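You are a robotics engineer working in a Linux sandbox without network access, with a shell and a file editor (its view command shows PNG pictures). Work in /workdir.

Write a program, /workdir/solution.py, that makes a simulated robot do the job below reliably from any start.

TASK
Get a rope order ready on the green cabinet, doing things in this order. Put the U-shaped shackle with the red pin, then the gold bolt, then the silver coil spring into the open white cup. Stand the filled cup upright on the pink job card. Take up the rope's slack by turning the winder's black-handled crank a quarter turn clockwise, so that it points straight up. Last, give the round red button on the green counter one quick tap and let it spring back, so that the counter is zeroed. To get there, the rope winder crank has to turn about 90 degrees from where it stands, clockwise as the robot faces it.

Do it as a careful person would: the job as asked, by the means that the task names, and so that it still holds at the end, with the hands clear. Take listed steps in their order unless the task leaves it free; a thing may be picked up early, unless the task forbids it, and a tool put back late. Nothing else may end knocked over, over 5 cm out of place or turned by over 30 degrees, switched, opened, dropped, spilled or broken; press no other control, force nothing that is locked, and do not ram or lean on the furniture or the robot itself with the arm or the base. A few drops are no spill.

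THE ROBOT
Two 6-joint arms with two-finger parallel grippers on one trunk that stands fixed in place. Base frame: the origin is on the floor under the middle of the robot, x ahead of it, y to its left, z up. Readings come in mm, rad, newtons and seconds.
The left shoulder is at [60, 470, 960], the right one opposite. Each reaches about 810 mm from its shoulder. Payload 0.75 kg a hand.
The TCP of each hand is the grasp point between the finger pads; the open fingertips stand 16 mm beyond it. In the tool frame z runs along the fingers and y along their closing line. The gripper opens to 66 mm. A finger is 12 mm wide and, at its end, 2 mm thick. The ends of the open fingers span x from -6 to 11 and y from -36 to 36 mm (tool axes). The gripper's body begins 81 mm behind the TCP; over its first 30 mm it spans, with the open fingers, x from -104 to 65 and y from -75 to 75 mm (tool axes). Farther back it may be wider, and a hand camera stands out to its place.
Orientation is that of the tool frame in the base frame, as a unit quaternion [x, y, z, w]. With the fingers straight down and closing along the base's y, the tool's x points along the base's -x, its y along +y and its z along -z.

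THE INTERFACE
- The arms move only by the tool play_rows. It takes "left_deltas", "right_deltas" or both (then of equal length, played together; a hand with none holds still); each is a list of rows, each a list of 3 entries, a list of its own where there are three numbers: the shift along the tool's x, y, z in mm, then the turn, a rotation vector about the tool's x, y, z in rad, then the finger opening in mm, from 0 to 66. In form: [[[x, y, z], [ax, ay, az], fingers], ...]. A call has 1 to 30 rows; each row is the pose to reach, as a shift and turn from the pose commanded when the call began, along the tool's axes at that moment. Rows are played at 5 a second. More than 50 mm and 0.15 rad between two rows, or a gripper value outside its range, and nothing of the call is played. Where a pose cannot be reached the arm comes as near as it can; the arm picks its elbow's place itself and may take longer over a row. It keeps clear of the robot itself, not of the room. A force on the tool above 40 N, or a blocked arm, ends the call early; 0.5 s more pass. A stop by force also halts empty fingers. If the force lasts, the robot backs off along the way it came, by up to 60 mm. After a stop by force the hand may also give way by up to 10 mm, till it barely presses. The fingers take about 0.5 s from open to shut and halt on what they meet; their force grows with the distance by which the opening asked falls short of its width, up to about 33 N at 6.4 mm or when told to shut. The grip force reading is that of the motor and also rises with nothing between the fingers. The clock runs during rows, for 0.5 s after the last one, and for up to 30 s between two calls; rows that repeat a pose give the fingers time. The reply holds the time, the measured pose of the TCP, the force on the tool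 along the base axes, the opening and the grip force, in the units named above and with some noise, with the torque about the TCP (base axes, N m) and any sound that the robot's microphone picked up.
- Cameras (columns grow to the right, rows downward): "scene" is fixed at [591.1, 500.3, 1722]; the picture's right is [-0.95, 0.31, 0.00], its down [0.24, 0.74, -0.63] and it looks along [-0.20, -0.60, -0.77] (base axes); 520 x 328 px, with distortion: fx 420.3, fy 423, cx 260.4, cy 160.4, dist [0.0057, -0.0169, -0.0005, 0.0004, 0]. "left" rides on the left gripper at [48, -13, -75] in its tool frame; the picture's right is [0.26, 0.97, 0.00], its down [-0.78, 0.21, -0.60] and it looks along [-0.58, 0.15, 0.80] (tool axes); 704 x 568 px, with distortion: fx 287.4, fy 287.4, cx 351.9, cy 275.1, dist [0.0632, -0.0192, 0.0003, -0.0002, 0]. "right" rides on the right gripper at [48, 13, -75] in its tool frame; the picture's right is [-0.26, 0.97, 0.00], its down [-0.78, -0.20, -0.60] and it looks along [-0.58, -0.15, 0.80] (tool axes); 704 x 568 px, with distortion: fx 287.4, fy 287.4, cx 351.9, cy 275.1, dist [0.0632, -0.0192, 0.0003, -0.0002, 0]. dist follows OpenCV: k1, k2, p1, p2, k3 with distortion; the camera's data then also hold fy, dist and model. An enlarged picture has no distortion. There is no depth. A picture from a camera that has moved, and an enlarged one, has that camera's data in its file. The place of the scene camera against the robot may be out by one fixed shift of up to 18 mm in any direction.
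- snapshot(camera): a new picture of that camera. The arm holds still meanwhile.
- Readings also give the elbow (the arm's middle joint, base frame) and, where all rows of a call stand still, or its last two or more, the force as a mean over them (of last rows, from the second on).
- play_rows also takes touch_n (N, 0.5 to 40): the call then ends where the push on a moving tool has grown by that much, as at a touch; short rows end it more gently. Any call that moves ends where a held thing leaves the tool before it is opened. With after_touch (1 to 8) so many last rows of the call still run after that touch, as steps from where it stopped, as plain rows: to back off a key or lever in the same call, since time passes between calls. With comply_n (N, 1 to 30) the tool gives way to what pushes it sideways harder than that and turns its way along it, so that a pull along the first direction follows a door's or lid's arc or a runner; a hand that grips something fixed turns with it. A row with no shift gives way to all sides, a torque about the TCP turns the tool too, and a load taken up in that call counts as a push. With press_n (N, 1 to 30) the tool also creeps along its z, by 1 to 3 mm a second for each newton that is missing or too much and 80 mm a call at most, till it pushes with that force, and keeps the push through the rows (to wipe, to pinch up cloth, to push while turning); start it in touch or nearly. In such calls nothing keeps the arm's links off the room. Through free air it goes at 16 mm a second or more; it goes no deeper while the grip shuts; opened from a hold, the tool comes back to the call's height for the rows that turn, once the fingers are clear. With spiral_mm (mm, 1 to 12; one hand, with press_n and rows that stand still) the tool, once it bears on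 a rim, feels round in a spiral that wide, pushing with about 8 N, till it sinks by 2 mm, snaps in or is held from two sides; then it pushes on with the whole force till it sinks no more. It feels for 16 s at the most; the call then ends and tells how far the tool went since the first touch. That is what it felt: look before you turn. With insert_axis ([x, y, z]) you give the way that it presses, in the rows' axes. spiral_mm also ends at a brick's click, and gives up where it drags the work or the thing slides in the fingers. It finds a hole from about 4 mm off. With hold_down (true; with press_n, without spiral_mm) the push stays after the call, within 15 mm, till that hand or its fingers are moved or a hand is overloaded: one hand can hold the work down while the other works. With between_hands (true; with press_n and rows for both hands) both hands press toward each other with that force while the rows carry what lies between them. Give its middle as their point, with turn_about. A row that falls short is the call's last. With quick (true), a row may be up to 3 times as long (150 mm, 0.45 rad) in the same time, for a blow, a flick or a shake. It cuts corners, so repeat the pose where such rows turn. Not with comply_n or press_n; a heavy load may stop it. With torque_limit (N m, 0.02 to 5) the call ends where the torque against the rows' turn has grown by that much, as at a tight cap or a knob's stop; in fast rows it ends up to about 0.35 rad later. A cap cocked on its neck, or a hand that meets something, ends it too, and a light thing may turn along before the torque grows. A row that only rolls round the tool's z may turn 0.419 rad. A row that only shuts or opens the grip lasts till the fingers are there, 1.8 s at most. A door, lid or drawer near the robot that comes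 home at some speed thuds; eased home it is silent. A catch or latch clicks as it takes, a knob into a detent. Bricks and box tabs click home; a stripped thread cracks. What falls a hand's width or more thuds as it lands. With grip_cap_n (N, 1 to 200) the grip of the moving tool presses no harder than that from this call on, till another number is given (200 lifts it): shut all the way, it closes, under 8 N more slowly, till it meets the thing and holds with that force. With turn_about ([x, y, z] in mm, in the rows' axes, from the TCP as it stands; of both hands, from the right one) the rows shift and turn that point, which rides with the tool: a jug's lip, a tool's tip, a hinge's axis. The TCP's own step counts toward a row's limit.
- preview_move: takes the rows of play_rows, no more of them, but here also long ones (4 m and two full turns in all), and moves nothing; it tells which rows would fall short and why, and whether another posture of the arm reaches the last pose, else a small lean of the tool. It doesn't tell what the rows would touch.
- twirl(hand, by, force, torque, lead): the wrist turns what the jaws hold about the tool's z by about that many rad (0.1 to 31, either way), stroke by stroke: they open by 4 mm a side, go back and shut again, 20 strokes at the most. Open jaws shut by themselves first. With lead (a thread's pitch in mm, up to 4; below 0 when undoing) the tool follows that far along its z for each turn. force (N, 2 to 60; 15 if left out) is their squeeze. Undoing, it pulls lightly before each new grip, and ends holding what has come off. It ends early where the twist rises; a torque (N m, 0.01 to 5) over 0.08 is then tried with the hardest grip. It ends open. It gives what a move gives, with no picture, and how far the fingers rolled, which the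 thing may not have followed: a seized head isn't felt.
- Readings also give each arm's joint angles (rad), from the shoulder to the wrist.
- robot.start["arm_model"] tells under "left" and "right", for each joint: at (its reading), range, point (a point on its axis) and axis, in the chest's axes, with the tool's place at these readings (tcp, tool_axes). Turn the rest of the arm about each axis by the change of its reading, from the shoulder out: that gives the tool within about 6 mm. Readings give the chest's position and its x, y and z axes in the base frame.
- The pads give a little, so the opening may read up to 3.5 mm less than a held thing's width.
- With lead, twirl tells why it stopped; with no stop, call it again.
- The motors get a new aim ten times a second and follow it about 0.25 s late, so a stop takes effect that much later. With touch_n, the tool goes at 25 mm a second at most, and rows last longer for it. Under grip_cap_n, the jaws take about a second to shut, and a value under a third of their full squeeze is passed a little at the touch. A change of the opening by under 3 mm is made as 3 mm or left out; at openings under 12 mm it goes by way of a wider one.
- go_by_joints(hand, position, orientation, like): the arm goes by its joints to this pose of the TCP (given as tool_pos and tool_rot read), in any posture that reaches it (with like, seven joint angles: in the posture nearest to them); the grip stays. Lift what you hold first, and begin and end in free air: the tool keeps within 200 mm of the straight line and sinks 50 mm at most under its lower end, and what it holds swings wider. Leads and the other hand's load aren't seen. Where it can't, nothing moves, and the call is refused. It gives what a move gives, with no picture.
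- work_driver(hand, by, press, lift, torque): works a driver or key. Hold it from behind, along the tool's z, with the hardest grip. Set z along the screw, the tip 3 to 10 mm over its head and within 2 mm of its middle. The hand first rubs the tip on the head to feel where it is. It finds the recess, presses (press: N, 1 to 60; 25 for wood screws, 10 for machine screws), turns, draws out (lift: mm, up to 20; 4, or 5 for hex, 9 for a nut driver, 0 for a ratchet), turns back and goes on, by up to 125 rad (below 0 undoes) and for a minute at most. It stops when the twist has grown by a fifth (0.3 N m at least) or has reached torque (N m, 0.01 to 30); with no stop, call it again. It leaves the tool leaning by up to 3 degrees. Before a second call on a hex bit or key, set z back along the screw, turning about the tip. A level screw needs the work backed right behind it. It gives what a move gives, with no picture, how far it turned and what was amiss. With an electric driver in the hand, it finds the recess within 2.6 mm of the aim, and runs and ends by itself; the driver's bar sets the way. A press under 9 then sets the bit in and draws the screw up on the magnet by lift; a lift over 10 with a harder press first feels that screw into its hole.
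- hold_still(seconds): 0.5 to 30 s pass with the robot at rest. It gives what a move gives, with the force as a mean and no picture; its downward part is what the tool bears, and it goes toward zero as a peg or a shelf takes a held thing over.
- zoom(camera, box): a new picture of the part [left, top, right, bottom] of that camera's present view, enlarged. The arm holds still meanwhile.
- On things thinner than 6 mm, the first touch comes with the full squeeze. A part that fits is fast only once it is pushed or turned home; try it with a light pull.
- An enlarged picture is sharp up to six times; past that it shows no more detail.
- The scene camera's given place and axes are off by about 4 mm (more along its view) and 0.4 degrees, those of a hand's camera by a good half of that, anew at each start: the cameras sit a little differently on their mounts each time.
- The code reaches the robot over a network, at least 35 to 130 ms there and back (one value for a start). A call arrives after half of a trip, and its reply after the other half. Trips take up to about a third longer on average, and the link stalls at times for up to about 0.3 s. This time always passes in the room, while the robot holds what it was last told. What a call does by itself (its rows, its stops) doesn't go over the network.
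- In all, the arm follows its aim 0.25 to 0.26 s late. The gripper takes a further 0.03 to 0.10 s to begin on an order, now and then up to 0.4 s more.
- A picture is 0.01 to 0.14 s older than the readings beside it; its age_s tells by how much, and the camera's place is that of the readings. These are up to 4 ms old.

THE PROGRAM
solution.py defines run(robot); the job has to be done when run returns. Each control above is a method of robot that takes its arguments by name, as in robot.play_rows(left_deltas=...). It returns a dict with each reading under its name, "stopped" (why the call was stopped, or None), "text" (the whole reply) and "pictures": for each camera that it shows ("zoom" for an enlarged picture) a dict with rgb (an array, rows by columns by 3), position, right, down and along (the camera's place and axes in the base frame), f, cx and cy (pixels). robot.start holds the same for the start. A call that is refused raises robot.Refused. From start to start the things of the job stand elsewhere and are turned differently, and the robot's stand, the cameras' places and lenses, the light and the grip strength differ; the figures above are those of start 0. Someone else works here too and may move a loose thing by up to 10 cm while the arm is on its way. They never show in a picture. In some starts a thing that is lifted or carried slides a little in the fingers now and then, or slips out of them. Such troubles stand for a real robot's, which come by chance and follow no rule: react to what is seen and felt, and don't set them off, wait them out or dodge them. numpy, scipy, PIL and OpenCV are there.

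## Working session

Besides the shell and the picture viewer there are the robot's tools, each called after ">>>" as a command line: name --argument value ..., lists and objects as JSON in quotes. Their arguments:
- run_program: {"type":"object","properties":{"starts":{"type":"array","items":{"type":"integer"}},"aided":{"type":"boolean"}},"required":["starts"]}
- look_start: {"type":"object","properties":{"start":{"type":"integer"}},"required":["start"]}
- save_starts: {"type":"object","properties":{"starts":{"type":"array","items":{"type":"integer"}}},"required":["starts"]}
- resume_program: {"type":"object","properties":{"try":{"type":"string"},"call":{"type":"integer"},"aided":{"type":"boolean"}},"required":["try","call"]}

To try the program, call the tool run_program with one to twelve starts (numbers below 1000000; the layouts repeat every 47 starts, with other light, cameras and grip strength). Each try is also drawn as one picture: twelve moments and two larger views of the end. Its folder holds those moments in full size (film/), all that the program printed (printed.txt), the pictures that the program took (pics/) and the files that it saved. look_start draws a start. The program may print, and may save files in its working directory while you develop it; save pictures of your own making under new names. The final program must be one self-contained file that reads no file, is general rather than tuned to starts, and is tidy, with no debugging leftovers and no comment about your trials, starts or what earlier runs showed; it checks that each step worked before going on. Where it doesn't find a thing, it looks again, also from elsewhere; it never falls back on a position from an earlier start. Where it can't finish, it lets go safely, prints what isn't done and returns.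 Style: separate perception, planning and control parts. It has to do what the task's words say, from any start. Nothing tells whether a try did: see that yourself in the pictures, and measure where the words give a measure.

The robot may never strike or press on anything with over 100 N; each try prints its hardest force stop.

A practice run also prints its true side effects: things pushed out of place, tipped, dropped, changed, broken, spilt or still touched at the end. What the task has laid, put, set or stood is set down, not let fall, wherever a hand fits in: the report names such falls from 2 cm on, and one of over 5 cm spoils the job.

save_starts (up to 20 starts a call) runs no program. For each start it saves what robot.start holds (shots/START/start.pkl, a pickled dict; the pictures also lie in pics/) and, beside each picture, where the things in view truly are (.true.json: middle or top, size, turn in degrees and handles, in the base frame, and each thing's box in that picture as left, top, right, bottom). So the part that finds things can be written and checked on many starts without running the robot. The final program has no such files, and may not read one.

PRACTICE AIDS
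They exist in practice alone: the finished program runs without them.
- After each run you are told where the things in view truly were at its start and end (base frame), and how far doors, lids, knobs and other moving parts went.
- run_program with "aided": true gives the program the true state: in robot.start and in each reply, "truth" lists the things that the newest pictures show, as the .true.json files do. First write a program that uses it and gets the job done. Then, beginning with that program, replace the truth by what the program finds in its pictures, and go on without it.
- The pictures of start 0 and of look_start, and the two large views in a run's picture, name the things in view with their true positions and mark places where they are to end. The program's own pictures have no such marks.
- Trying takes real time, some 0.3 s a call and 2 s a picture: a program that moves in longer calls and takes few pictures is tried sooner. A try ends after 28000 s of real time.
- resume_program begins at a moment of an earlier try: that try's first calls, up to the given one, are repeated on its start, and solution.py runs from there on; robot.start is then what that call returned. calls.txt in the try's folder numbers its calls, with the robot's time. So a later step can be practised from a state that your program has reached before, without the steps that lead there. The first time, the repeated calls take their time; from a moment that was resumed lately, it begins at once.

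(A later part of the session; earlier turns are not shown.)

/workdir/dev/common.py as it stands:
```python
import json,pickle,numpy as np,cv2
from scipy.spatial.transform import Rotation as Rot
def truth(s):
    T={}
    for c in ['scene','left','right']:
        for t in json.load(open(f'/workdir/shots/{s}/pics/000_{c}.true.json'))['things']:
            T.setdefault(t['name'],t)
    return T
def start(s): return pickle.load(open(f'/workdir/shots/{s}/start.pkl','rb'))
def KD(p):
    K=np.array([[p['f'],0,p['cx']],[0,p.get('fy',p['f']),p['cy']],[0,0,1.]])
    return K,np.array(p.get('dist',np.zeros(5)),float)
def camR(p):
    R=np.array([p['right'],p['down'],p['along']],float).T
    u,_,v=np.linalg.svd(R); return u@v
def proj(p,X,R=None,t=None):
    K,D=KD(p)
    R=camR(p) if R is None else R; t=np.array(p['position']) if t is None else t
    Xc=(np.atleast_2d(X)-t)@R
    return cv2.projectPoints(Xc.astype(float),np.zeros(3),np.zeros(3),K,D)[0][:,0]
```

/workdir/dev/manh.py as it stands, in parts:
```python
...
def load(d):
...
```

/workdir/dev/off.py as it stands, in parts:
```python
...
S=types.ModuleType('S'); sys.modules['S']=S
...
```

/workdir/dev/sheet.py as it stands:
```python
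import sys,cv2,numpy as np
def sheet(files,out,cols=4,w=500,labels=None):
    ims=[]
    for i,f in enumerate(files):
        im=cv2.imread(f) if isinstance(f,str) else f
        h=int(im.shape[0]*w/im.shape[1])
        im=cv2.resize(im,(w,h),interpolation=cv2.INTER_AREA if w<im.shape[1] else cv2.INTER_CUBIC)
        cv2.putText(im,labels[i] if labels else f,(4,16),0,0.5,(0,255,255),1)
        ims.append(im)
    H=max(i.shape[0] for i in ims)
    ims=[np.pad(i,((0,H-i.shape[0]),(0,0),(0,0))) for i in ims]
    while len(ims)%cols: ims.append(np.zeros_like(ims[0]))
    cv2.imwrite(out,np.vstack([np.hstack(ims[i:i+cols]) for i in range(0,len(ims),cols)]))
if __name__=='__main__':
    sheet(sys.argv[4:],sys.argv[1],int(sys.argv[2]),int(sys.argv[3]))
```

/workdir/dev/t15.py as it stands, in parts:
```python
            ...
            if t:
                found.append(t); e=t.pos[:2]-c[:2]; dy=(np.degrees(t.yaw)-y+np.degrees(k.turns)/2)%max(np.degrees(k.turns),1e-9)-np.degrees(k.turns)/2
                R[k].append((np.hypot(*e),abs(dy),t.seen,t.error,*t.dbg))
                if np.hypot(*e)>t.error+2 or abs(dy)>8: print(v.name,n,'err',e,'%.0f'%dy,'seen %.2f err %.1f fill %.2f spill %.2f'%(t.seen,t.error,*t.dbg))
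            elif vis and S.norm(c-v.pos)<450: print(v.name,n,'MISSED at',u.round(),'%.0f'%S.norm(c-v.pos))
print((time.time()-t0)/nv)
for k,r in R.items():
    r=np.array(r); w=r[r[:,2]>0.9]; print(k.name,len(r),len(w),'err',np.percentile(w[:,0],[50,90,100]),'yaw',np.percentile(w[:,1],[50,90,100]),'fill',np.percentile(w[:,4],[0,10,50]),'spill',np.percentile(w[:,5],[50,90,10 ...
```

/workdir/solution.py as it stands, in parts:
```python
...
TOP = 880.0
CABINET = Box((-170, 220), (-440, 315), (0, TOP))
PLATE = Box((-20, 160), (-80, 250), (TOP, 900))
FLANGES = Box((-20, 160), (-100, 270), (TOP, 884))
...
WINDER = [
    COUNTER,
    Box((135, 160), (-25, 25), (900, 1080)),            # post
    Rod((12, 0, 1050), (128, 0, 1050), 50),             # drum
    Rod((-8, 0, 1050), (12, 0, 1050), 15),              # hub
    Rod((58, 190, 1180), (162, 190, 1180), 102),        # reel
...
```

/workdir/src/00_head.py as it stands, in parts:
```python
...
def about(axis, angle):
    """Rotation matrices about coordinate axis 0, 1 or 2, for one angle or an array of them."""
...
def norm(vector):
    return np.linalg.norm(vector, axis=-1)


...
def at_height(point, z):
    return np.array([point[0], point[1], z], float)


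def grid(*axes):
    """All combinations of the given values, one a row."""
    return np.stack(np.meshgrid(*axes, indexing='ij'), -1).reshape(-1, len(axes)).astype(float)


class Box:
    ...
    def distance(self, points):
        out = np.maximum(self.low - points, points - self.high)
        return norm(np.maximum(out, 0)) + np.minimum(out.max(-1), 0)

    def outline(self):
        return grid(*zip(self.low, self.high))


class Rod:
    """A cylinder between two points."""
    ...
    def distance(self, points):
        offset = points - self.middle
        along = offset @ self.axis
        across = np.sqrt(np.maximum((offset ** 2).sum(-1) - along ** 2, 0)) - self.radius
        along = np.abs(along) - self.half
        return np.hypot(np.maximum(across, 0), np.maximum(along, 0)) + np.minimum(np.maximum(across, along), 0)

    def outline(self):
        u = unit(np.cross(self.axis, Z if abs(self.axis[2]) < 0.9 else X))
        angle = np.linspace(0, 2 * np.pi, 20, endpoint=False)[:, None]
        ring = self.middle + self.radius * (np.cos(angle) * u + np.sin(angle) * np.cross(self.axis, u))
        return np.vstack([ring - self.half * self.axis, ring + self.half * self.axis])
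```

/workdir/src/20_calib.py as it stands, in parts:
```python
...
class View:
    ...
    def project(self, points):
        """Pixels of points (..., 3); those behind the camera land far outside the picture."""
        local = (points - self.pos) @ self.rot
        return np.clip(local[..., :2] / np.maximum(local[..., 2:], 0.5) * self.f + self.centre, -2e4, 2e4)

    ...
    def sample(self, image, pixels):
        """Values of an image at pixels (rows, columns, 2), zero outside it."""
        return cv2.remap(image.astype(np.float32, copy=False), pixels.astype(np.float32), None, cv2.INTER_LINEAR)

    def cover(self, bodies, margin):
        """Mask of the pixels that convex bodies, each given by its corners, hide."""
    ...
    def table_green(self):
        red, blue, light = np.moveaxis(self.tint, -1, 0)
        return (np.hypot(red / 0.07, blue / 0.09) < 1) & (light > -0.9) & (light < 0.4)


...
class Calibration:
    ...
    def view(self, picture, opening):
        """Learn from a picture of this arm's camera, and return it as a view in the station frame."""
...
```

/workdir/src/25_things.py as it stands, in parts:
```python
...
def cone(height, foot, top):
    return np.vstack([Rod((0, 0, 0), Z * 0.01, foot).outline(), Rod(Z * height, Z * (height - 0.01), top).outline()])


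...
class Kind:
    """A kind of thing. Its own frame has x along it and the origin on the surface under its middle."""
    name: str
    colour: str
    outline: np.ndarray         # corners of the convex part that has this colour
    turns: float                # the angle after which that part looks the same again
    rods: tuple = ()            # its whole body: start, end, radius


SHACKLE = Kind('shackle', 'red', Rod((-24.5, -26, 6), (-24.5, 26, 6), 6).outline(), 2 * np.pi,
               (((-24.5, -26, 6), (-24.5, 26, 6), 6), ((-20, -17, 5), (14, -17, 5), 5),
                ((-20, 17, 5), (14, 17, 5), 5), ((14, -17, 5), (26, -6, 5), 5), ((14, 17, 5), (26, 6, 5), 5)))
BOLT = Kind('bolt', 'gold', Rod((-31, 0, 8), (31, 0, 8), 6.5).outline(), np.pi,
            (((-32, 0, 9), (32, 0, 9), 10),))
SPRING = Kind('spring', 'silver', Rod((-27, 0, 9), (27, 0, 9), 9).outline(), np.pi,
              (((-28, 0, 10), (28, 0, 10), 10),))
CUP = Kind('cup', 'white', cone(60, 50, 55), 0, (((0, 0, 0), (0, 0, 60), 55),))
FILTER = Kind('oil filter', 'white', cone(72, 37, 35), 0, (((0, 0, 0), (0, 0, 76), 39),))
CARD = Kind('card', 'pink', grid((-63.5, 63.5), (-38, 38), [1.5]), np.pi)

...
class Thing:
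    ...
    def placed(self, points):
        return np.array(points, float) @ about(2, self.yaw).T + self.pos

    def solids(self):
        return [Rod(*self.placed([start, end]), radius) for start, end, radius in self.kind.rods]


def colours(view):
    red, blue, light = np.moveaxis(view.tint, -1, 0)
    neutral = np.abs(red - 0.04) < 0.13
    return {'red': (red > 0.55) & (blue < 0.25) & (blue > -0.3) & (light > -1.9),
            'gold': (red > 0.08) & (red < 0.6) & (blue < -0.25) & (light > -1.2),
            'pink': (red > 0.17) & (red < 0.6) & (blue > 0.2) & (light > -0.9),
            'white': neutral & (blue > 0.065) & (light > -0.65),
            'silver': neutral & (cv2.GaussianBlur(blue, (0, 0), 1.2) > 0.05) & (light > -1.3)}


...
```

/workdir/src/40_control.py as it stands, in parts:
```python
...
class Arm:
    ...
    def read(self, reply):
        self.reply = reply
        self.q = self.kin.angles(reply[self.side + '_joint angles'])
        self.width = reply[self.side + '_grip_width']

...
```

View /workdir/view/a.png

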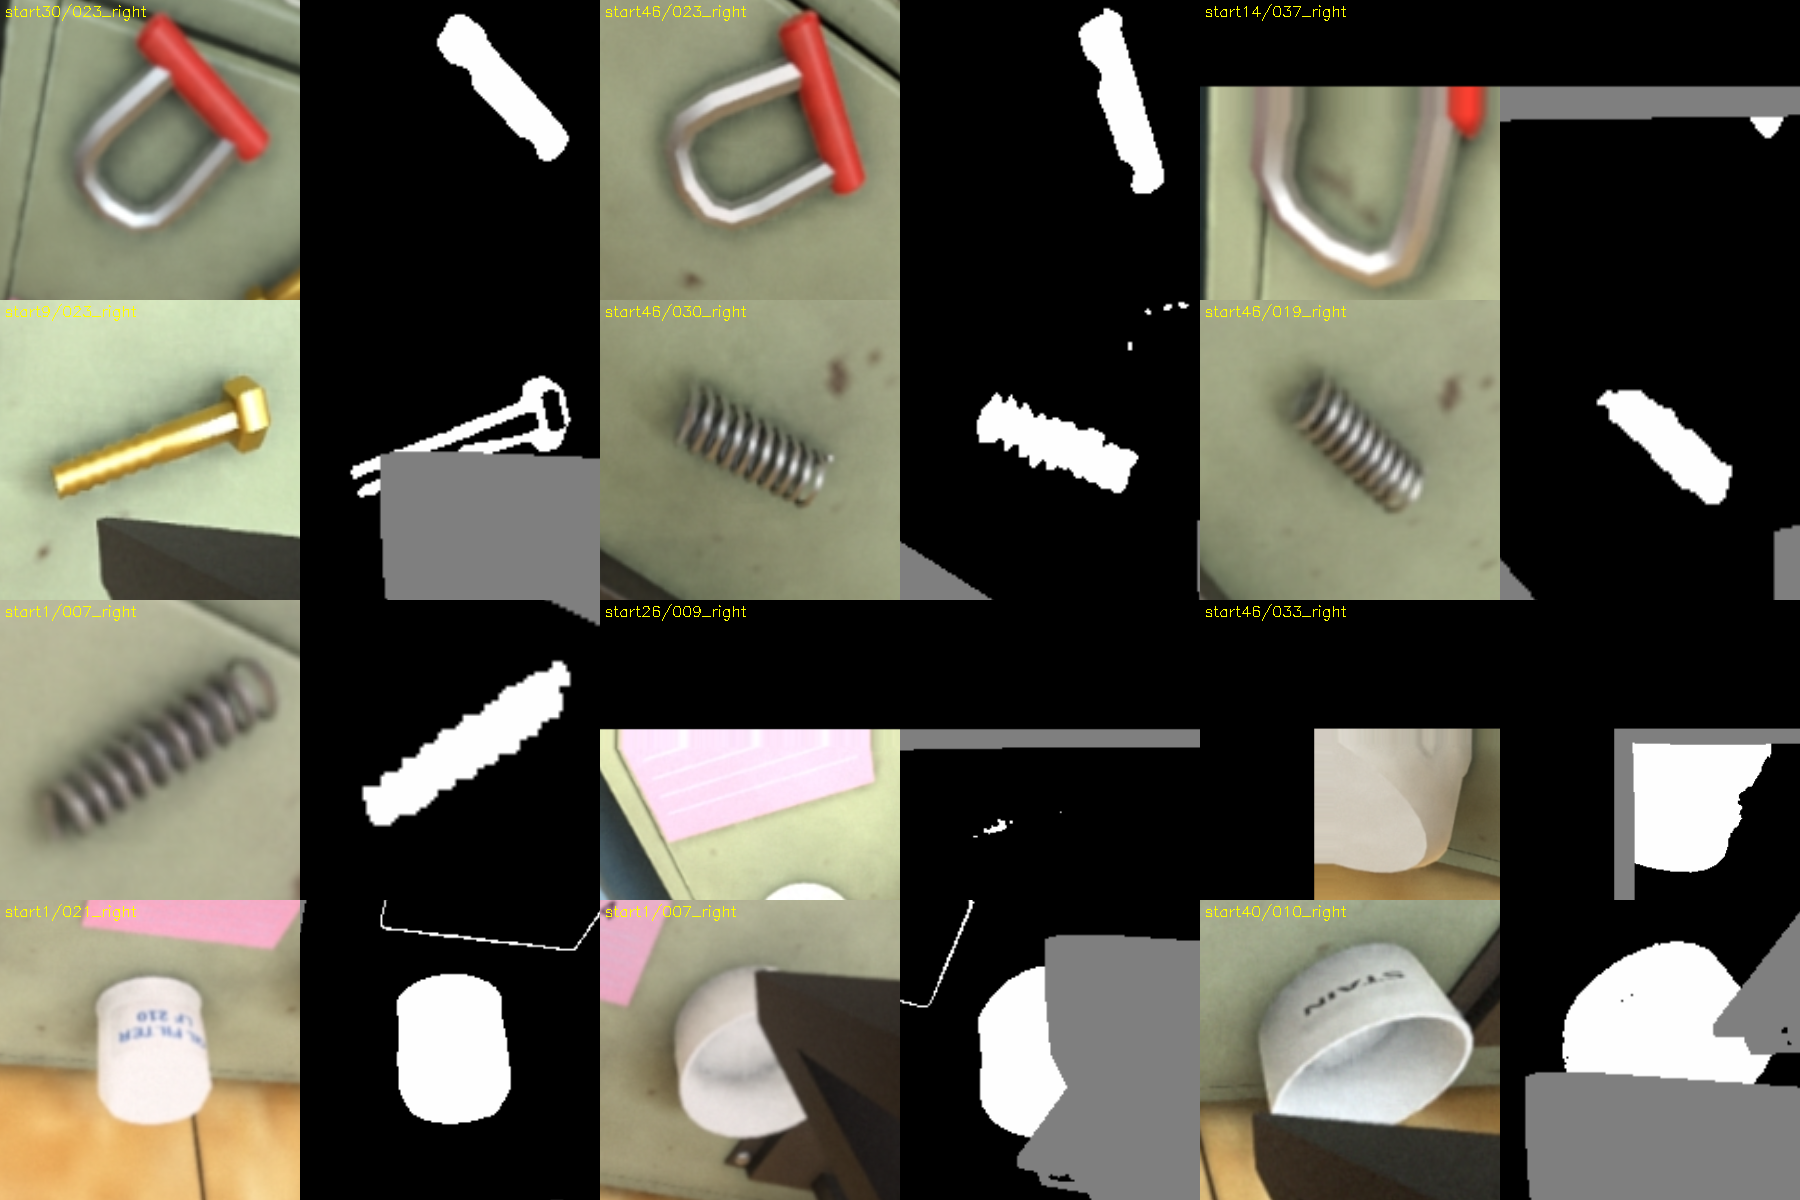

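```bash
cd /workdir; python3 - <<'E'
p='src/25_things.py'; s=open(p).read()
s=s[:s.index("def colours(view):")]
s=s.replace("Rod((-24.5, -26, 6), (-24.5, 26, 6), 6).outline()","Rod((-24.5, -26, 6), (-24.5, 26, 6), 5.5).outline()")
s=s.replace("Rod((-31, 0, 8), (31, 0, 8), 6.5).outline()","Rod((-31, 0, 8), (31, 0, 8), 6).outline()")
s=s.replace("Rod((-27, 0, 9), (27, 0, 9), 9).outline()","Rod((-26, 0, 10.5), (26, 0, 10.5), 7.5).outline()")
s+='''def colour_masks(view):
    """For each colour, the pixels that have it and those that plainly do not."""
    red, blue, light = np.moveaxis(view.tint, -1, 0)
    neutral = np.abs(red - 0.03) < 0.12
    masks = {'red': (red > 0.55) & (blue < 0.25) & (blue > -0.3) & (light > -1.9),
             'gold': (red > -0.03) & (red < 0.6) & (blue < -0.22) & (light > -1.2),
             'pink': (red > 0.09) & (red < 0.6) & (red + 2 * blue > 0.62) & (blue > 0.18) & (light > -0.9)}
    masks['silver'] = neutral & ~masks['pink'] & (cv2.GaussianBlur(blue, (0, 0), 1.2) > 0.05) & (light > -1.3)
    masks = {name: (mask, ~mask) for name, mask in masks.items()}
    coloured = view.table_green() | (np.abs(red) > 0.2) | (blue < -0.08) | masks['pink'][0]
    masks['white'] = (neutral & ~masks['pink'][0] & (blue > 0.07) & (light > -0.6), coloured)
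    return masks


class Finder:
    """Finds things in a view by fitting their outlines to the pixels of their colour."""
    LEAST_FILL = {'red': 0.7, 'gold': 0.7, 'silver': 0.7, 'pink': 0.8, 'white': 0.87}

    def __init__(self, view, hidden):
        self.view, self.masks = view, colour_masks(view)
        self.free = view.valid & ~view.cover([s.outline() for s in WINDER + hidden], 3)
        self.on_top = view.cover([grid((-182, 214), (-452, 316), (TOP, TOP + 15))], 0)
        self.on_plate = view.cover([PLATE.outline(), FLANGES.outline()], 2)

    def evidence(self, kind, others):
        """1 where a pixel has the thing's colour, -1 where it plainly has not, else 0; and the pixels in view."""
        in_view = self.free & ~self.view.cover([s.outline() for other in others for s in other.solids()], 2)
        own, other = self.masks[kind.colour]
        if kind.colour == 'silver':
            in_view &= ~self.on_plate
        if kind.colour != 'white':
            own = own & self.on_top
        return np.where(in_view, own * 1.0 - (other & ~own), 0).astype(np.float32), in_view

    def silhouette(self, thing, image, margin=0):
        """An image's values inside the thing's outline, or in a margin round it; and the outline's area."""
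        hull = cv2.convexHull(self.view.project(thing.placed(thing.kind.outline)).astype(np.float32))[:, 0]
        low = np.clip(hull.min(0) - margin - 1, 0, self.view.size).astype(int)
        high = np.clip(hull.max(0) + margin + 2, 0, self.view.size).astype(int)
        window = image[low[1]:high[1], low[0]:high[0]]
        mask = np.zeros(window.shape, np.uint8)
        if mask.size:
            cv2.fillConvexPoly(mask, ((hull - low) * 8).astype(np.int32), 1, cv2.LINE_8, 3)
            if margin:
                mask = cv2.dilate(mask, np.ones((2 * margin + 1,) * 2, np.uint8)) - mask
        return window[mask > 0], max(cv2.contourArea(hull), 1)

    def seeds(self, kind, evidence):
        """The places on the top that show most of the colour."""
        xs, ys = np.arange(-177, 216, 3.0), np.arange(-447, 316, 3.0)
        cells = grid(xs, ys, [TOP + kind.outline[:, 2].mean()]).reshape(len(xs), len(ys), 3)
        width = np.ptp(kind.outline[:, :2], axis=0).min() / 3
        shown = self.view.sample(evidence > 0, self.view.project(cells))
        score = cv2.GaussianBlur(shown, (0, 0), 0.4 * width) - 0.6 * cv2.GaussianBlur(shown, (0, 0), width)
        peaks = (score == ndimage.maximum_filter(score, int(width) + 9)) & (score > 0.12)
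        return cells[peaks][np.argsort(-score[peaks])[:5]]

    def fit(self, kind, seed, evidence):
        """The thing's best fitting pose near a seed."""
        middle = kind.outline.mean(0) * [1, 1, 0]

        def posed(p):
            return Thing(kind, at_height(p, TOP) - about(2, p[2] / 30) @ middle, p[2] / 30)

        def score(p):
            return self.silhouette(posed(p), evidence)[0].sum()

        yaws = [0] if kind.round else np.arange(0, np.pi, 0.3)
        pose = max((np.r_[seed[:2], 30 * yaw] for yaw in yaws), key=score)
        ways = [way for way in grid((-1, 0, 1), (-1, 0, 1), [0] if kind.round else (-1, 0, 1)) if 0 < way @ way < 3]
        best = score(pose)
        for step in (8, 4, 2, 1, 0.5):
            for _ in range(8):
                scores = [score(pose + step * way) for way in ways]
                if max(scores) <= best:
                    break
                pose, best = pose + step * ways[np.argmax(scores)], max(scores)
        return self.turn_shackle(posed(pose)) if kind is SHACKLE else posed(pose)

    def turn_shackle(self, shackle):
        """Choose the side of the pin on which the silver bow lies."""
        other = Thing(SHACKLE, shackle.placed([-49, 0, 0]), shackle.yaw + np.pi)
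        bow = np.vstack([np.linspace(start, end, 12) for start, end, _ in SHACKLE.rods[1:]])
        silver = np.where(self.free, (self.masks['silver'][0] & self.on_top & ~self.on_plate) * 2 - 1, 0)
        return max((shackle, other), key=lambda t: self.view.sample(silver, self.view.project(t.placed(bow))[None]).sum())

    def find(self, kind, others):
        """The best match for a kind of thing, or None. `others` are things known to be in this view."""
        evidence, in_view = self.evidence(kind, others)
        best, best_score = None, 0
        for seed in self.seeds(kind, evidence):
            thing = self.fit(kind, seed, evidence)
            inside, area = self.silhouette(thing, evidence)
            around, _ = self.silhouette(thing, evidence, int(np.sqrt(area) / 8) + 2)
            thing.seen = min(self.silhouette(thing, in_view)[0].sum() / area, 1)
            hits, rim = (inside > 0).sum(), np.count_nonzero(around)
            if hits < max(50, 0.5 * thing.seen * area) or rim < 0.2 * len(around) or CABINET.distance(thing.pos) > 5:
                continue
            fill, spill = hits / np.count_nonzero(inside), (around > 0).sum() / rim
            score = (fill - 2 * spill) * np.sqrt(thing.seen)
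            if fill > self.LEAST_FILL[kind.colour] and spill < 0.2 and thing.seen > 0.3 and score > best_score:
                ray = self.view.pos - thing.pos
                thing.error = ray @ ray / ray[2] / 150 + 60 * max(0.85 - thing.seen, 0) + self.view.doubt
                best, best_score = thing, score
                best.dbg = (fill, spill)
        return best
'''
s=s.replace("    turns: float                # the angle after which that part looks the same again\n","")
s=s.replace("    rods: tuple = ()            # its whole body: start, end, radius\n","    rods: tuple = ()            # its whole body: start, end, radius\n    round: bool = False\n")
s=s.replace(".outline(), 2 * np.pi,",".outline(),").replace(".outline(), np.pi,",".outline(),").replace("55), 0, (((0, 0, 0), (0, 0, 60), 55),))","55), (((0, 0, 0), (0, 0, 60), 55),), True)").replace("35), 0, (((0, 0, 0), (0, 0, 76), 39),))","35), (((0, 0, 0), (0, 0, 76), 39),), True)").replace("[1.5]), np.pi)","[1.5]))")
open(p,'w').write(s)
p='dev/t15.py'; s=open(p).read()
s=s.replace("dy=(np.degrees(t.yaw)-y+np.degrees(k.turns)/2)%max(np.degrees(k.turns),1e-9)-np.degrees(k.turns)/2","P=360 if k is S.SHACKLE else 180; dy=0 if k.round else (np.degrees(t.yaw)-y+P/2)%P-P/2")
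s=s.replace("elif vis and S.norm(c-v.pos)<450:","elif vis and S.norm(c-v.pos)<450 and F.silhouette(S.Thing(k,S.at_height(c,880),np.radians(y)),F.free)[0].sum()>0.6*F.silhouette(S.Thing(k,S.at_height(c,880),np.radians(y)),F.free)[1]:")
open(p,'w').write(s)
E
cd dev; python3 t15.py
```

```text
start1/007_right hex bolt err [346. 256.] -48 seen 1.00 err 14.9 fill 1.00 spill 0.15
start1/014_right hex bolt err [345.  138.5] -51 seen 1.00 err 6.8 fill 0.99 spill 0.15
start1/021_right hex bolt err [344. 263.] -46 seen 1.00 err 13.6 fill 0.98 spill 0.10
start1/028_right hex bolt err [346.  407.5] -55 seen 1.00 err 10.9 fill 0.99 spill 0.11
start1/031_right hex bolt err [344.5 163. ] -52 seen 1.00 err 5.3 fill 1.00 spill 0.07
start1/035_right hex bolt err [346.5  57.5] -52 seen 1.00 err 5.8 fill 0.98 spill 0.10
start1/035_right coil spring err [122.  -39.5] -30 seen 0.36 err 33.0 fill 0.88 spill 0.11
start16/017_right hex bolt err [370.  211.5] 68 seen 1.00 err 7.2 fill 0.94 spill 0.10
start16/017_right stain cup err [  77. -111.] 0 seen 0.43 err 32.0 fill 0.93 spill 0.05
start16/021_right coil spring err [ 193. -153.] -1 seen 0.52 err 23.9 fill 0.89 spill 0.19
start16/028_right hex bolt err [367.  150.5] 59 seen 1.00 err 5.4 fill 0.95 spill 0.11
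start40/007_right hex bolt err [361. 233.] -89 seen 1.00 err 24.3 fill 0.95 spill 0.03
start40/014_right hex bolt err [363.  263.5] 84 seen 1.00 err 10.3 fill 0.95 spill 0.04
start40/014_right coil spring err [-66. 393.] 43 seen 1.00 err 18.0 fill 0.93 spill 0.19
start40/017_right hex bolt err [369. 404.] 85 seen 1.00 err 12.2 fill 0.97 spill 0.11
start40/021_right hex bolt err [365.  224.5] 89 seen 1.00 err 9.1 fill 0.98 spill 0.01
start40/021_right coil spring err [-14.5   8. ] 44 seen 0.32 err 36.1 fill 0.92 spill 0.04
start40/024_right hex bolt err [366. 218.] 89 seen 1.00 err 10.1 fill 0.99 spill 0.01
start40/024_right coil spring MISSED at [419. 306.] 338
start40/028_right hex bolt err [365. 378.] 87 seen 1.00 err 13.3 fill 0.97 spill 0.13
start40/031_right hex bolt err [303. 460.] 81 seen 1.00 err 14.4 fill 0.82 spill 0.19
start40/035_right hex bolt err [ 366. -134.] 86 seen 1.00 err 4.6 fill 0.92 spill 0.05
start14/016_right hex bolt err [348. 155.] 53 seen 1.00 err 7.7 fill 1.00 spill 0.15
start14/016_right coil spring err [  6. 355.] -65 seen 0.88 err 14.9 fill 0.95 spill 0.06
start14/019_right shackle err [ 28.64 717.33] -123 seen 1.00 err 9.7 fill 0.74 spill 0.06
start14/023_right hex bolt err [ 348.  -225.5] 51 seen 1.00 err 6.7 fill 0.97 spill 0.15
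start14/026_right hex bolt err [350. 328.] 52 seen 1.00 err 11.6 fill 1.00 spill 0.14
start14/026_right stain cup err [   1. -154.] 0 seen 0.43 err 30.3 fill 0.93 spill 0.03
start14/026_right new oil filter MISSED at [ 39. 263.] 343
start14/030_right hex bolt err [345.  111.5] 61 seen 0.36 err 36.9 fill 0.95 spill 0.01
start14/030_right new oil filter err [  2. 157.] 0 seen 0.34 err 35.5 fill 0.93 spill 0.06
start14/037_right hex bolt err [348.5 178. ] 51 seen 1.00 err 8.6 fill 0.98 spill 0.07
start14/037_right coil spring err [-5.  -4.5] 10 seen 0.56 err 21.7 fill 0.83 spill 0.12
start14/042_left hex bolt err [347.5 461.5] 50 seen 1.00 err 10.6 fill 0.98 spill 0.01
start14/045_left hex bolt err [340. 208.] 44 seen 0.84 err 8.7 fill 1.00 spill 0.06
start14/049_left hex bolt err [142. 505.] -37 seen 1.00 err 4.4 fill 0.98 spill 0.12
start14/049_left coil spring err [ 79. 358.] -82 seen 0.47 err 26.0 fill 0.93 spill 0.01
start14/052_left hex bolt err [344. 287.] 54 seen 0.81 err 11.2 fill 0.99 spill 0.00
start21/005_left hex bolt err [112.5 488. ] 46 seen 1.00 err 9.0 fill 1.00 spill 0.19
start21/009_right hex bolt err [346. 149.] -42 seen 1.00 err 15.1 fill 0.99 spill 0.11
start21/016_right hex bolt err [345.   39.5] -43 seen 1.00 err 7.3 fill 0.98 spill 0.14
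start21/016_right stain cup err [-5.5  7. ] 0 seen 1.00 err 5.3 fill 0.99 spill 0.10
start21/023_right shackle err [-5.05  1.99] 0 seen 1.00 err 3.3 fill 0.98 spill 0.04
start21/023_right hex bolt err [347.5 151. ] -41 seen 1.00 err 10.2 fill 1.00 spill 0.09
start21/023_right stain cup err [0. 8.] 0 seen 1.00 err 5.1 fill 0.99 spill 0.09
start21/026_right hex bolt err [345. 142.] -42 seen 1.00 err 8.3 fill 0.98 spill 0.03
start21/030_right hex bolt err [151.  494.5] 46 seen 0.79 err 14.3 fill 0.89 spill 0.03
start21/033_right hex bolt err [ 346. -213.] -44 seen 1.00 err 5.6 fill 0.93 spill 0.06
start21/037_right hex bolt err [346.   -1.5] -40 seen 1.00 err 7.3 fill 0.98 spill 0.13
start21/041_left hex bolt err [344. 440.] -46 seen 0.98 err 9.7 fill 1.00 spill 0.00
start21/045_left hex bolt err [344. 202.] -54 seen 0.75 err 15.7 fill 0.97 spill 0.02
start21/049_left new oil filter err [-81.5 179. ] 0 seen 0.75 err 15.4 fill 0.92 spill 0.19
start21/052_left hex bolt err [348.  -82.5] -44 seen 1.00 err 12.1 fill 0.96 spill 0.17
start26/005_right coil spring err [-12.5  -1. ] 9 seen 0.45 err 43.4 fill 0.95 spill 0.04
start26/009_right hex bolt err [313.  22.] 40 seen 0.81 err 21.9 fill 0.92 spill 0.07
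start26/012_right hex bolt err [316. 154.] 44 seen 1.00 err 5.7 fill 0.97 spill 0.10
start26/012_right new oil filter err [-6. -1.] 0 seen 0.97 err 4.0 fill 0.99 spill 0.03
start26/016_right hex bolt err [316.5 149.5] 46 seen 0.50 err 27.2 fill 0.99 spill 0.05
start26/019_right hex bolt MISSED at [468. 163.] 241
start26/023_right hex bolt err [315. 447.] 46 seen 0.71 err 22.4 fill 0.99 spill 0.01
start26/033_right hex bolt err [316.   10.5] 43 seen 1.00 err 5.3 fill 0.76 spill 0.01
start26/042_left hex bolt err [318.  149.5] 45 seen 0.55 err 28.3 fill 0.98 spill 0.00
start26/042_left coil spring err [ 120. -356.] -48 seen 0.62 err 29.7 fill 0.96 spill 0.19
start26/049_left hex bolt err [316.5 370. ] 49 seen 1.00 err 8.7 fill 0.99 spill 0.16
start30/005_left hex bolt err [332. 588.] -61 seen 1.00 err 22.7 fill 1.00 spill 0.19
start30/009_right hex bolt err [339.5 282.5] -58 seen 1.00 err 16.8 fill 0.99 spill 0.01
start30/012_right hex bolt err [339. 291.] -59 seen 1.00 err 15.6 fill 0.99 spill 0.09
start30/016_right hex bolt err [336. 291.] -59 seen 1.00 err 10.0 fill 0.99 spill 0.18
start30/019_right hex bolt err [340. 168.] -55 seen 0.86 err 7.8 fill 0.96 spill 0.01
start30/023_right hex bolt err [339.  290.5] -56 seen 1.00 err 13.5 fill 0.98 spill 0.11
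start30/023_right stain cup err [ 125. -247.] 0 seen 0.69 err 16.3 fill 0.98 spill 0.07
start30/023_right new oil filter err [-108.  226.] 0 seen 0.48 err 29.0 fill 0.97 spill 0.12
start30/026_right hex bolt err [339. 493.] -56 seen 1.00 err 16.4 fill 0.96 spill 0.10
start30/026_right index card err [ 15.  -22.5] -74 seen 0.57 err 20.6 fill 0.83 spill 0.18
start30/030_right hex bolt err [340. 288.] -53 seen 1.00 err 10.4 fill 0.99 spill 0.01
start30/033_right hex bolt err [339.5 196.5] -62 seen 1.00 err 6.8 fill 1.00 spill 0.07
start30/036_right hex bolt err [341.   44.5] -56 seen 1.00 err 6.9 fill 0.99 spill 0.12
start30/036_right coil spring err [4.5 0.5] -15 seen 0.40 err 31.8 fill 0.85 spill 0.05
start30/041_left hex bolt err [337.  614.5] -55 seen 1.00 err 8.4 fill 0.98 spill 0.04
start30/044_left hex bolt err [339.  365.5] -57 seen 1.00 err 8.2 fill 0.99 spill 0.13
start30/048_left hex bolt err [334.5 189. ] -62 seen 1.00 err 12.4 fill 0.99 spill 0.04
start30/052_left hex bolt err [337. 410.] -58 seen 1.00 err 9.2 fill 0.99 spill 0.19
start37/005_right hex bolt err [298. 170.] 3 seen 1.00 err 12.1 fill 0.98 spill 0.08
start37/009_right hex bolt err [297.5 297.5] 2 seen 1.00 err 7.2 fill 0.99 spill 0.07
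start37/012_right hex bolt err [298.5 177. ] 2 seen 1.00 err 6.3 fill 0.97 spill 0.13
start37/026_right hex bolt err [297. 284.] 7 seen 1.00 err 10.3 fill 1.00 spill 0.08
start37/030_right hex bolt err [297.5 282.5] 4 seen 1.00 err 6.4 fill 0.99 spill 0.13
start37/033_right coil spring err [324.5 -13. ] 51 seen 0.59 err 20.3 fill 0.99 spill 0.06
start37/042_left hex bolt err [296.5 189.5] 2 seen 0.91 err 10.4 fill 1.00 spill 0.00
start37/049_left hex bolt err [297. 409.] 5 seen 1.00 err 8.8 fill 0.99 spill 0.16
start4/005_left hex bolt err [291.  531.5] 56 seen 1.00 err 10.4 fill 0.99 spill 0.14
start4/009_right hex bolt err [294. 133.] 54 seen 1.00 err 15.0 fill 1.00 spill 0.12
start4/012_right hex bolt err [293.  127.5] 56 seen 0.95 err 7.8 fill 1.00 spill 0.10
start4/016_right hex bolt err [292.5 114.5] 58 seen 1.00 err 6.5 fill 0.97 spill 0.13
start4/019_right hex bolt err [291. 365.] 54 seen 0.46 err 32.9 fill 1.00 spill 0.00
start4/030_right hex bolt err [290.5  88. ] 62 seen 0.56 err 25.9 fill 0.99 spill 0.01
start4/033_right hex bolt err [294.5 -11. ] 57 seen 1.00 err 4.9 fill 0.93 spill 0.08
start4/041_left hex bolt err [292.5 526. ] 57 seen 1.00 err 9.0 fill 0.98 spill 0.10
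start4/045_left hex bolt err [291. 273.] 50 seen 0.81 err 10.4 fill 0.99 spill 0.00
start4/049_left hex bolt err [ 82.5 572. ] -34 seen 1.00 err 4.1 fill 0.97 spill 0.12
start4/052_left hex bolt err [288.5 356.5] 56 seen 1.00 err 9.0 fill 0.99 spill 0.16
start46/005_left hex bolt err [240. 474.] 14 seen 0.77 err 26.9 fill 0.98 spill 0.00
start46/016_right hex bolt err [ 244.  -241.5] 16 seen 1.00 err 5.0 fill 0.97 spill 0.16
start46/016_right new oil filter err [-7. -1.] 0 seen 0.89 err 4.0 fill 1.00 spill 0.03
start46/019_right coil spring err [-7.  0.] -2 seen 1.00 err 4.0 fill 0.78 spill 0.00
start46/023_right hex bolt err [247. 181.] 16 seen 0.89 err 13.3 fill 0.99 spill 0.04
start46/030_right hex bolt err [248. 292.] 16 seen 1.00 err 10.2 fill 0.98 spill 0.11
start46/033_right hex bolt err [247. 131.] 20 seen 0.93 err 5.5 fill 1.00 spill 0.06
start46/037_right hex bolt err [ 247.5 -225.5] 18 seen 1.00 err 4.9 fill 0.99 spill 0.03
start46/042_left hex bolt err [251. 452.] 16 seen 0.74 err 14.4 fill 1.00 spill 0.02
start46/052_left hex bolt err [ 98.5 494. ] -71 seen 0.71 err 16.4 fill 0.99 spill 0.01
start46/052_left new oil filter err [  3.  174.5] 0 seen 0.35 err 38.5 fill 1.00 spill 0.19
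start9/009_right hex bolt err [337.5 191.5] -41 seen 1.00 err 15.4 fill 0.97 spill 0.16
start9/009_right coil spring err [4.  0.5] 12 seen 0.98 err 13.1 fill 0.74 spill 0.01
start9/016_right hex bolt err [334.5 185. ] -40 seen 1.00 err 7.9 fill 0.98 spill 0.17
start9/023_right hex bolt err [337.  366.5] -44 seen 0.76 err 19.3 fill 0.99 spill 0.01
start9/023_right coil spring err [ 221.  -458.5] 32 seen 0.39 err 32.4 fill 0.72 spill 0.18
start9/026_right hex bolt err [336. 191.] -41 seen 1.00 err 8.4 fill 0.95 spill 0.02
start9/030_right hex bolt err [140. 538.] 43 seen 0.84 err 14.0 fill 0.95 spill 0.01
start9/033_right hex bolt err [ 336.  -185.5] -43 seen 0.58 err 21.4 fill 0.99 spill 0.02
start9/037_right hex bolt err [ 337.5 -169. ] -40 seen 1.00 err 4.4 fill 0.98 spill 0.12
start9/045_left hex bolt err [338. 254.] -45 seen 1.00 err 9.0 fill 1.00 spill 0.04
start9/045_left coil spring err [ 189. -422.] 57 seen 1.00 err 14.5 fill 0.86 spill 0.11
start9/049_left hex bolt err [141.  538.5] 48 seen 1.00 err 4.5 fill 0.98 spill 0.12
start9/052_left hex bolt err [335.  96.] -43 seen 1.00 err 9.6 fill 0.99 spill 0.16
0.15682730883577445
shackle 43 34 err [  1.29   6.94 717.9 ] yaw [  0.42   1.81 123.34] fill [0.74 0.86 0.91] spill [0.02 0.04 0.06]
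bolt 104 82 err [391.8  556.07 700.84] yaw [48.19 67.   89.42] fill [0.76 0.93 0.98] spill [0.11 0.16 0.19]
cup 82 56 err [ 2.12  4.97 13.04] yaw [0. 0. 0.] fill [0.95 0.98 0.99] spill [0.01 0.06 0.1 ]
oil filter 70 46 err [ 2.06  5.05 18.01] yaw [0. 0. 0.] fill [0.98 0.99 0.99] spill [0.03 0.06 0.12]
card 60 37 err [ 1.12  4.68 14.51] yaw [0.24 0.46 1.74] fill [0.9  0.97 0.99] spill [0.01 0.02 0.05]
spring 50 29 err [  2.92   7.   462.39] yaw [ 1.87  7.81 56.56] fill [0.74 0.79 0.94] spill [0.08 0.17 0.19]
```

```bash
cd /workdir; python3 - <<'E'
p='src/25_things.py'; s=open(p).read()
s=s.replace("""        if kind.colour == 'silver':
            in_view &= ~self.on_plate
        if kind.colour != 'white':
            own = own & self.on_top
""","""        if kind.colour == 'silver':
            in_view &= self.bare
""")
s=s.replace("""        self.on_top = view.cover([grid((-182, 214), (-452, 316), (TOP, TOP + 15))], 0)
        self.on_plate = view.cover([PLATE.outline(), FLANGES.outline()], 2)
""","""        self.bare = (view.cover([grid((-175, 220), (-445, 320), (TOP, TOP + 15))], 0)
                     & ~view.cover([PLATE.outline(), FLANGES.outline()], 2))
        self.ground = view.table_green() | self.masks['pink'][0]
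""")
s=s.replace("(self.masks['silver'][0] & self.on_top & ~self.on_plate)","(self.masks['silver'][0] & self.bare)")
old=s[s.index("    def find(self, kind, others):"):]
new='''    def rate(self, thing, evidence, in_view):
        """How well a fitted thing matches, 0 for not at all. Also sets how much of it is seen, and its error."""
        inside, area = self.silhouette(thing, evidence)
        margin = int(np.sqrt(area) / 6) + 3
        around, ground = (self.silhouette(thing, image, margin)[0] for image in (evidence, self.ground))
        hits, ray = (inside > 0).sum(), self.view.pos - thing.pos
        thing.seen = min(self.silhouette(thing, in_view)[0].sum() / area, 1)
        blur = ray @ ray / ray[2] / 150
        thing.error = blur + 60 * max(0.85 - thing.seen, 0) + self.view.doubt
        if hits < max(50, 0.5 * thing.seen * area) or thing.seen < 0.4 or not 0 < blur < 9:
            return 0
        fill, spill = hits / np.count_nonzero(inside), (around > 0).sum() / max(np.count_nonzero(around), 1)
        thing.dbg = (fill, spill, ground.mean())
        if fill < self.LEAST_FILL[thing.kind.colour] or spill > 0.2 or CABINET.distance(thing.pos) > 5:
            return 0
        return (fill - 2 * spill) * np.sqrt(thing.seen) * (ground.mean() > (0.1 if thing.kind.round else 0.3))

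    def find(self, kind, others):
        """The best match for a kind of thing, or None. `others` are things known to be in this view."""
        evidence, in_view = self.evidence(kind, others)
        things = [self.fit(kind, seed, evidence) for seed in self.seeds(kind, evidence)]
        rates = [self.rate(thing, evidence, in_view) for thing in things]
        return things[np.argmax(rates)] if any(rates) else None
'''
s=s.replace(old,new).replace("xs, ys = np.arange(-177, 216, 3.0)","xs, ys = np.arange(-177, 205, 3.0)")
open(p,'w').write(s)
p='dev/t15.py'; s=open(p).read()
s=s.replace("fill %.2f spill %.2f'","fill %.2f spill %.2f gr %.2f'").replace("np.hypot(*e)>t.error+2 or abs(dy)>8","np.hypot(*e)>t.error+5 or (abs(dy)>8 and t.seen>0.8)").replace("'spill',np.percentile(w[:,5],[50,90,100])","'spill',np.percentile(w[:,5],[50,90,100]),'gr',np.percentile(w[:,6],[0,10,50])")
open(p,'w').write(s)
E
cd dev; python3 t15.py | tail -40
```

```text
start16/017_right stain cup err [  77. -111.] 0 seen 0.43 err 32.0 fill 0.93 spill 0.04 gr 0.33
start16/021_right coil spring err [149.  -97.5] -21 seen 0.76 err 9.4 fill 0.90 spill 0.17 gr 0.38
start40/024_right new oil filter err [-48.  152.5] 0 seen 0.56 err 23.9 fill 0.94 spill 0.04 gr 0.30
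start14/005_left coil spring err [-12.  359.5] -80 seen 0.52 err 28.1 fill 0.97 spill 0.11 gr 0.38
start14/019_right coil spring err [ 62. 350.] -75 seen 0.72 err 17.5 fill 0.98 spill 0.03 gr 0.42
start14/026_right stain cup err [   1. -154.] 0 seen 0.43 err 30.3 fill 0.93 spill 0.02 gr 0.66
start14/026_right new oil filter MISSED at [ 39. 263.] 343
start21/005_left coil spring err [-20.  296.5] -88 seen 0.61 err 22.2 fill 0.99 spill 0.01 gr 0.41
start21/023_right hex bolt err [-5.5  7. ] -1 seen 1.00 err 3.7 fill 0.91 spill 0.04 gr 0.87
start21/049_left new oil filter err [-81.5 179. ] 0 seen 0.75 err 15.4 fill 0.92 spill 0.16 gr 0.36
start26/042_left coil spring MISSED at [240.  43.] 375
start30/023_right stain cup err [ 122.5 -247. ] 0 seen 0.69 err 16.3 fill 0.97 spill 0.04 gr 0.31
start30/023_right new oil filter err [-108.  226.] 0 seen 0.48 err 29.0 fill 0.97 spill 0.07 gr 0.30
start30/026_right index card err [ 15.  -22.5] -74 seen 0.57 err 20.6 fill 0.83 spill 0.14 gr 0.49
start30/036_right coil spring err [67.5 -5.5] -38 seen 0.99 err 5.0 fill 0.94 spill 0.18 gr 0.49
start30/048_left coil spring err [ 66. 474.] 55 seen 0.70 err 13.0 fill 0.73 spill 0.05 gr 0.38
start4/049_left coil spring err [ 37. 324.] -88 seen 0.43 err 28.4 fill 0.98 spill 0.02 gr 0.53
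start9/009_right hex bolt MISSED at [460.  93.] 337
start9/009_right coil spring err [4.  0.5] 12 seen 0.98 err 13.1 fill 0.74 spill 0.01 gr 0.99
start9/023_right hex bolt MISSED at [462. 163.] 242
start9/023_right coil spring err [ 209.5 -462. ] 35 seen 0.41 err 31.0 fill 0.82 spill 0.08 gr 0.35
start9/049_left coil spring err [103.5 303.5] 35 seen 0.65 err 15.7 fill 0.80 spill 0.08 gr 0.36
0.14267284504688568
shackle 39 32 err [1.22 3.35 9.01] yaw [0.41 1.34 2.1 ] fill [0.78 0.86 0.91] spill [0.01 0.02 0.03] gr [0.41 0.47 0.7 ]
bolt 34 27 err [2.   3.62 8.9 ] yaw [0.57 1.51 3.06] fill [0.82 0.87 0.92] spill [0.07 0.08 0.1 ] gr [0.64 0.78 0.86]
cup 79 56 err [ 2.12  4.97 13.04] yaw [0. 0. 0.] fill [0.95 0.98 0.99] spill [0.01 0.05 0.13] gr [0.36 0.4  0.49]
oil filter 61 44 err [ 2.06  4.88 18.01] yaw [0. 0. 0.] fill [0.98 0.99 0.99] spill [0.02 0.04 0.07] gr [0.35 0.4  0.48]
card 51 31 err [ 1.12  3.64 14.51] yaw [0.24 0.38 1.28] fill [0.93 0.98 0.99] spill [0.   0.01 0.03] gr [0.6  0.66 0.84]
spring 48 29 err [ 2.92  5.02 67.72] yaw [ 1.87  5.36 38.24] fill [0.74 0.79 0.95] spill [0.05 0.12 0.18] gr [0.49 0.85 0.98]
```

```bash
cd /workdir; ls runs/006_start0 runs/007_start0 | head -30; python3 - <<'E'
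import pickle,glob
for r in ('005_start0','006_start0','007_start0'):
    for f in glob.glob('/workdir/runs/%s/*.pkl'%r):
        L=pickle.load(open(f,'rb'))
        for e in L:
            d=[x for x in e if isinstance(x,dict) and 'stopped' in x] if isinstance(e,(tuple,list)) else []
            if d and d[0]['stopped']: print(r,d[0].get('text','')[:1500]); print('---')
E
cat dev/x_dyn.py | head -60
```

```text
runs/006_start0:
calls.txt
film
film.png
log.pkl
pics
printed.txt
solution.py

runs/007_start0:
calls.txt
film
film.png
log.pkl
pics
printed.txt
solution.py
import pickle
def run(robot):
    st=robot.start; h='right'; k=Kinematics(st['arm_model'][h],np.array(st['chest position'])); LOG=[]
    np.set_printoptions(precision=2,suppress=True,linewidth=170)
    T={t['name']:t for t in st['truth']}; pv=np.array(T['rope winder crank']['pivot'])
    S={}
    def rd(r,tag):
        q=k.angles(r[h+'_joint angles']); LOG.append((tag,r['time'],S['q'].copy(),q,r[h+'_wrist_force'],r[h+'_wrist_torque']))
        print(tag,'%.2f'%r['time'],np.degrees(q-S['q']),np.array(r[h+'_tool_pos'])-k.forward(S['q'])[0],r[h+'_wrist_force'],r['stopped']); return q
    def go(q1,n=1,hold=0,**kw):
        p0,R0=k.forward(S['q']); rows=[]
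        for t in list(np.arange(1,n+1)/n)+[1]*hold:
            p,R=k.forward(S['q']+t*(q1-S['q'])); rows.append([list(R0.T@(p-p0)),list(to_rotvec(R0.T@R)),66])
        S['q']=q1.copy(); return robot.play_rows(right_deltas=rows,**kw)
    print(robot.preview_move(right_deltas=[[[0,0,10],[0,0,0],66]])['text'])
    print(robot.preview_move(right_deltas=[[[-900,0,10],[0,0,0],66]])['text'])
    D=np.diag([-1.,1,-1]); p=np.array([pv[0]-110,pv[1]-140,1000.])
    S['q']=k.inverse(p,D); r=robot.go_by_joints(hand=h,position=list(p),orientation=[0,1,0,0]); print(r['text']); rd(r,'gbj')
    for t in (0.5,1,2,4): rd(robot.hold_still(seconds=t),'hold')
    q0=S['q'].copy()
    for a in (4,3,2,1,0,-1,-2,-1,0,1,2):
        rd(go(q0+np.radians(a),n=3 if a==4 else 1),'all %d'%a)
        if a in(4,-2):
            for t in (0.5,1,3): rd(robot.hold_still(seconds=t),'hold')
    S['q0']=q0; rd(go(q0,2),'back')
    p=at_height(p,915); rd(go(k.inverse(p,D),4),'down')
    r=go(k.inverse(at_height(p,870),D),6,touch_n=6); rd(r,'touch'); print(r['text'])
    rd(robot.hold_still(seconds=1),'hold')
    r=robot.play_rows(right_deltas=[[[0,0,-30],[0,0,0],66]]); rd(r,'up30'); print(r['right_tool_pos'])
    r=robot.play_rows(right_deltas=[[[0,0,-30],[0,0,0],66]]); rd(r,'up30'); print(r['right_tool_pos'])
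    pickle.dump(LOG,open('log.pkl','wb'))
```

```bash
cd /workdir/dev; python3 - <<'E'
from off import *
print('layout pivot(base) | dist from right shoulder: shackle bolt spring cup card | left: spring cup')
for s in range(47):
    T=truth(s); pv=np.array(T['rope winder crank']['pivot'])
    d=lambda n,y: np.hypot(T[n]['centre'][0]-60,T[n]['centre'][1]-y)
    print(s,pv[:2].astype(int),'|',*['%3d'%d(n,-470) for n in('shackle','hex bolt','coil spring','stain cup','index card')],'|','%3d %3d'%(d('coil spring',470),d('stain cup',470)),end='    ' if s%2==0 else '\n')
E
```

```text
layout pivot(base) | dist from right shoulder: shackle bolt spring cup card | left: spring cup
0 [520  10] | 411 453 571 691 547 | 721 891    1 [470  60] | 307 378 471 569 456 | 616 714
2 [520 -40] | 339 413 441 664 473 | 726 930    3 [520  10] | 426 347 555 639 509 | 642 867
4 [570  60] | 395 521 668 675 540 | 582 867    5 [470  10] | 371 405 475 600 488 | 649 793
6 [470 160] | 390 488 579 723 483 | 606 745    7 [420 110] | 361 456 643 568 439 | 473 660
8 [420 110] | 331 412 545 588 432 | 583 697    9 [520 110] | 465 501 681 693 528 | 471 759
10 [520  10] | 374 439 562 606 510 | 687 818    11 [520 110] | 385 495 546 670 504 | 666 738
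12 [520 -40] | 390 447 560 534 518 | 631 803    13 [520  60] | 396 390 564 531 493 | 646 807
14 [420 110] | 336 458 584 627 421 | 456 708    15 [520  10] | 356 456 546 629 521 | 772 850
16 [ 470 -240] | 492 264 396 534 468 | 926 1046    17 [520 110] | 460 596 626 699 523 | 530 762
18 [520 110] | 406 480 539 718 475 | 594 769    19 [520 -40] | 344 359 525 568 487 | 695 918
20 [420 110] | 381 409 462 661 462 | 656 726    21 [520  60] | 454 492 637 623 445 | 504 753
22 [520  10] | 347 449 528 605 508 | 611 827    23 [520 -40] | 382 473 555 654 476 | 770 944
24 [520 -40] | 323 372 450 505 461 | 761 902    25 [420 110] | 345 462 551 617 390 | 513 708
26 [420  10] | 285 329 503 548 389 | 612 842    27 [420  10] | 351 311 545 550 445 | 553 752
28 [470  60] | 334 393 600 653 451 | 696 834    29 [420 110] | 318 504 582 636 472 | 545 718
30 [570 160] | 442 506 633 712 564 | 623 701    31 [520  10] | 396 379 611 626 523 | 614 854
32 [520  10] | 349 418 526 629 477 | 633 825    33 [420  10] | 231 312 441 613 428 | 777 806
34 [520 110] | 443 562 570 679 478 | 701 755    35 [420  10] | 324 456 532 563 432 | 595 798
36 [520 110] | 397 480 657 593 525 | 503 714    37 [570 -40] | 382 450 399 664 521 | 880 1012
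38 [520  10] | 450 376 594 605 531 | 581 839    39 [420  10] | 309 367 437 590 369 | 772 803
40 [520 210] | 655 540 732 793 598 | 521 740    41 [570  60] | 397 506 668 616 497 | 606 781
42 [520  60] | 445 512 597 693 541 | 587 824    43 [520  60] | 413 494 437 685 547 | 707 845
44 [420 110] | 354 393 598 674 484 | 457 741    45 [420  10] | 270 353 402 557 397 | 638 906
46 [470 160] | 385 597 642 706 485 | 495 731    
```

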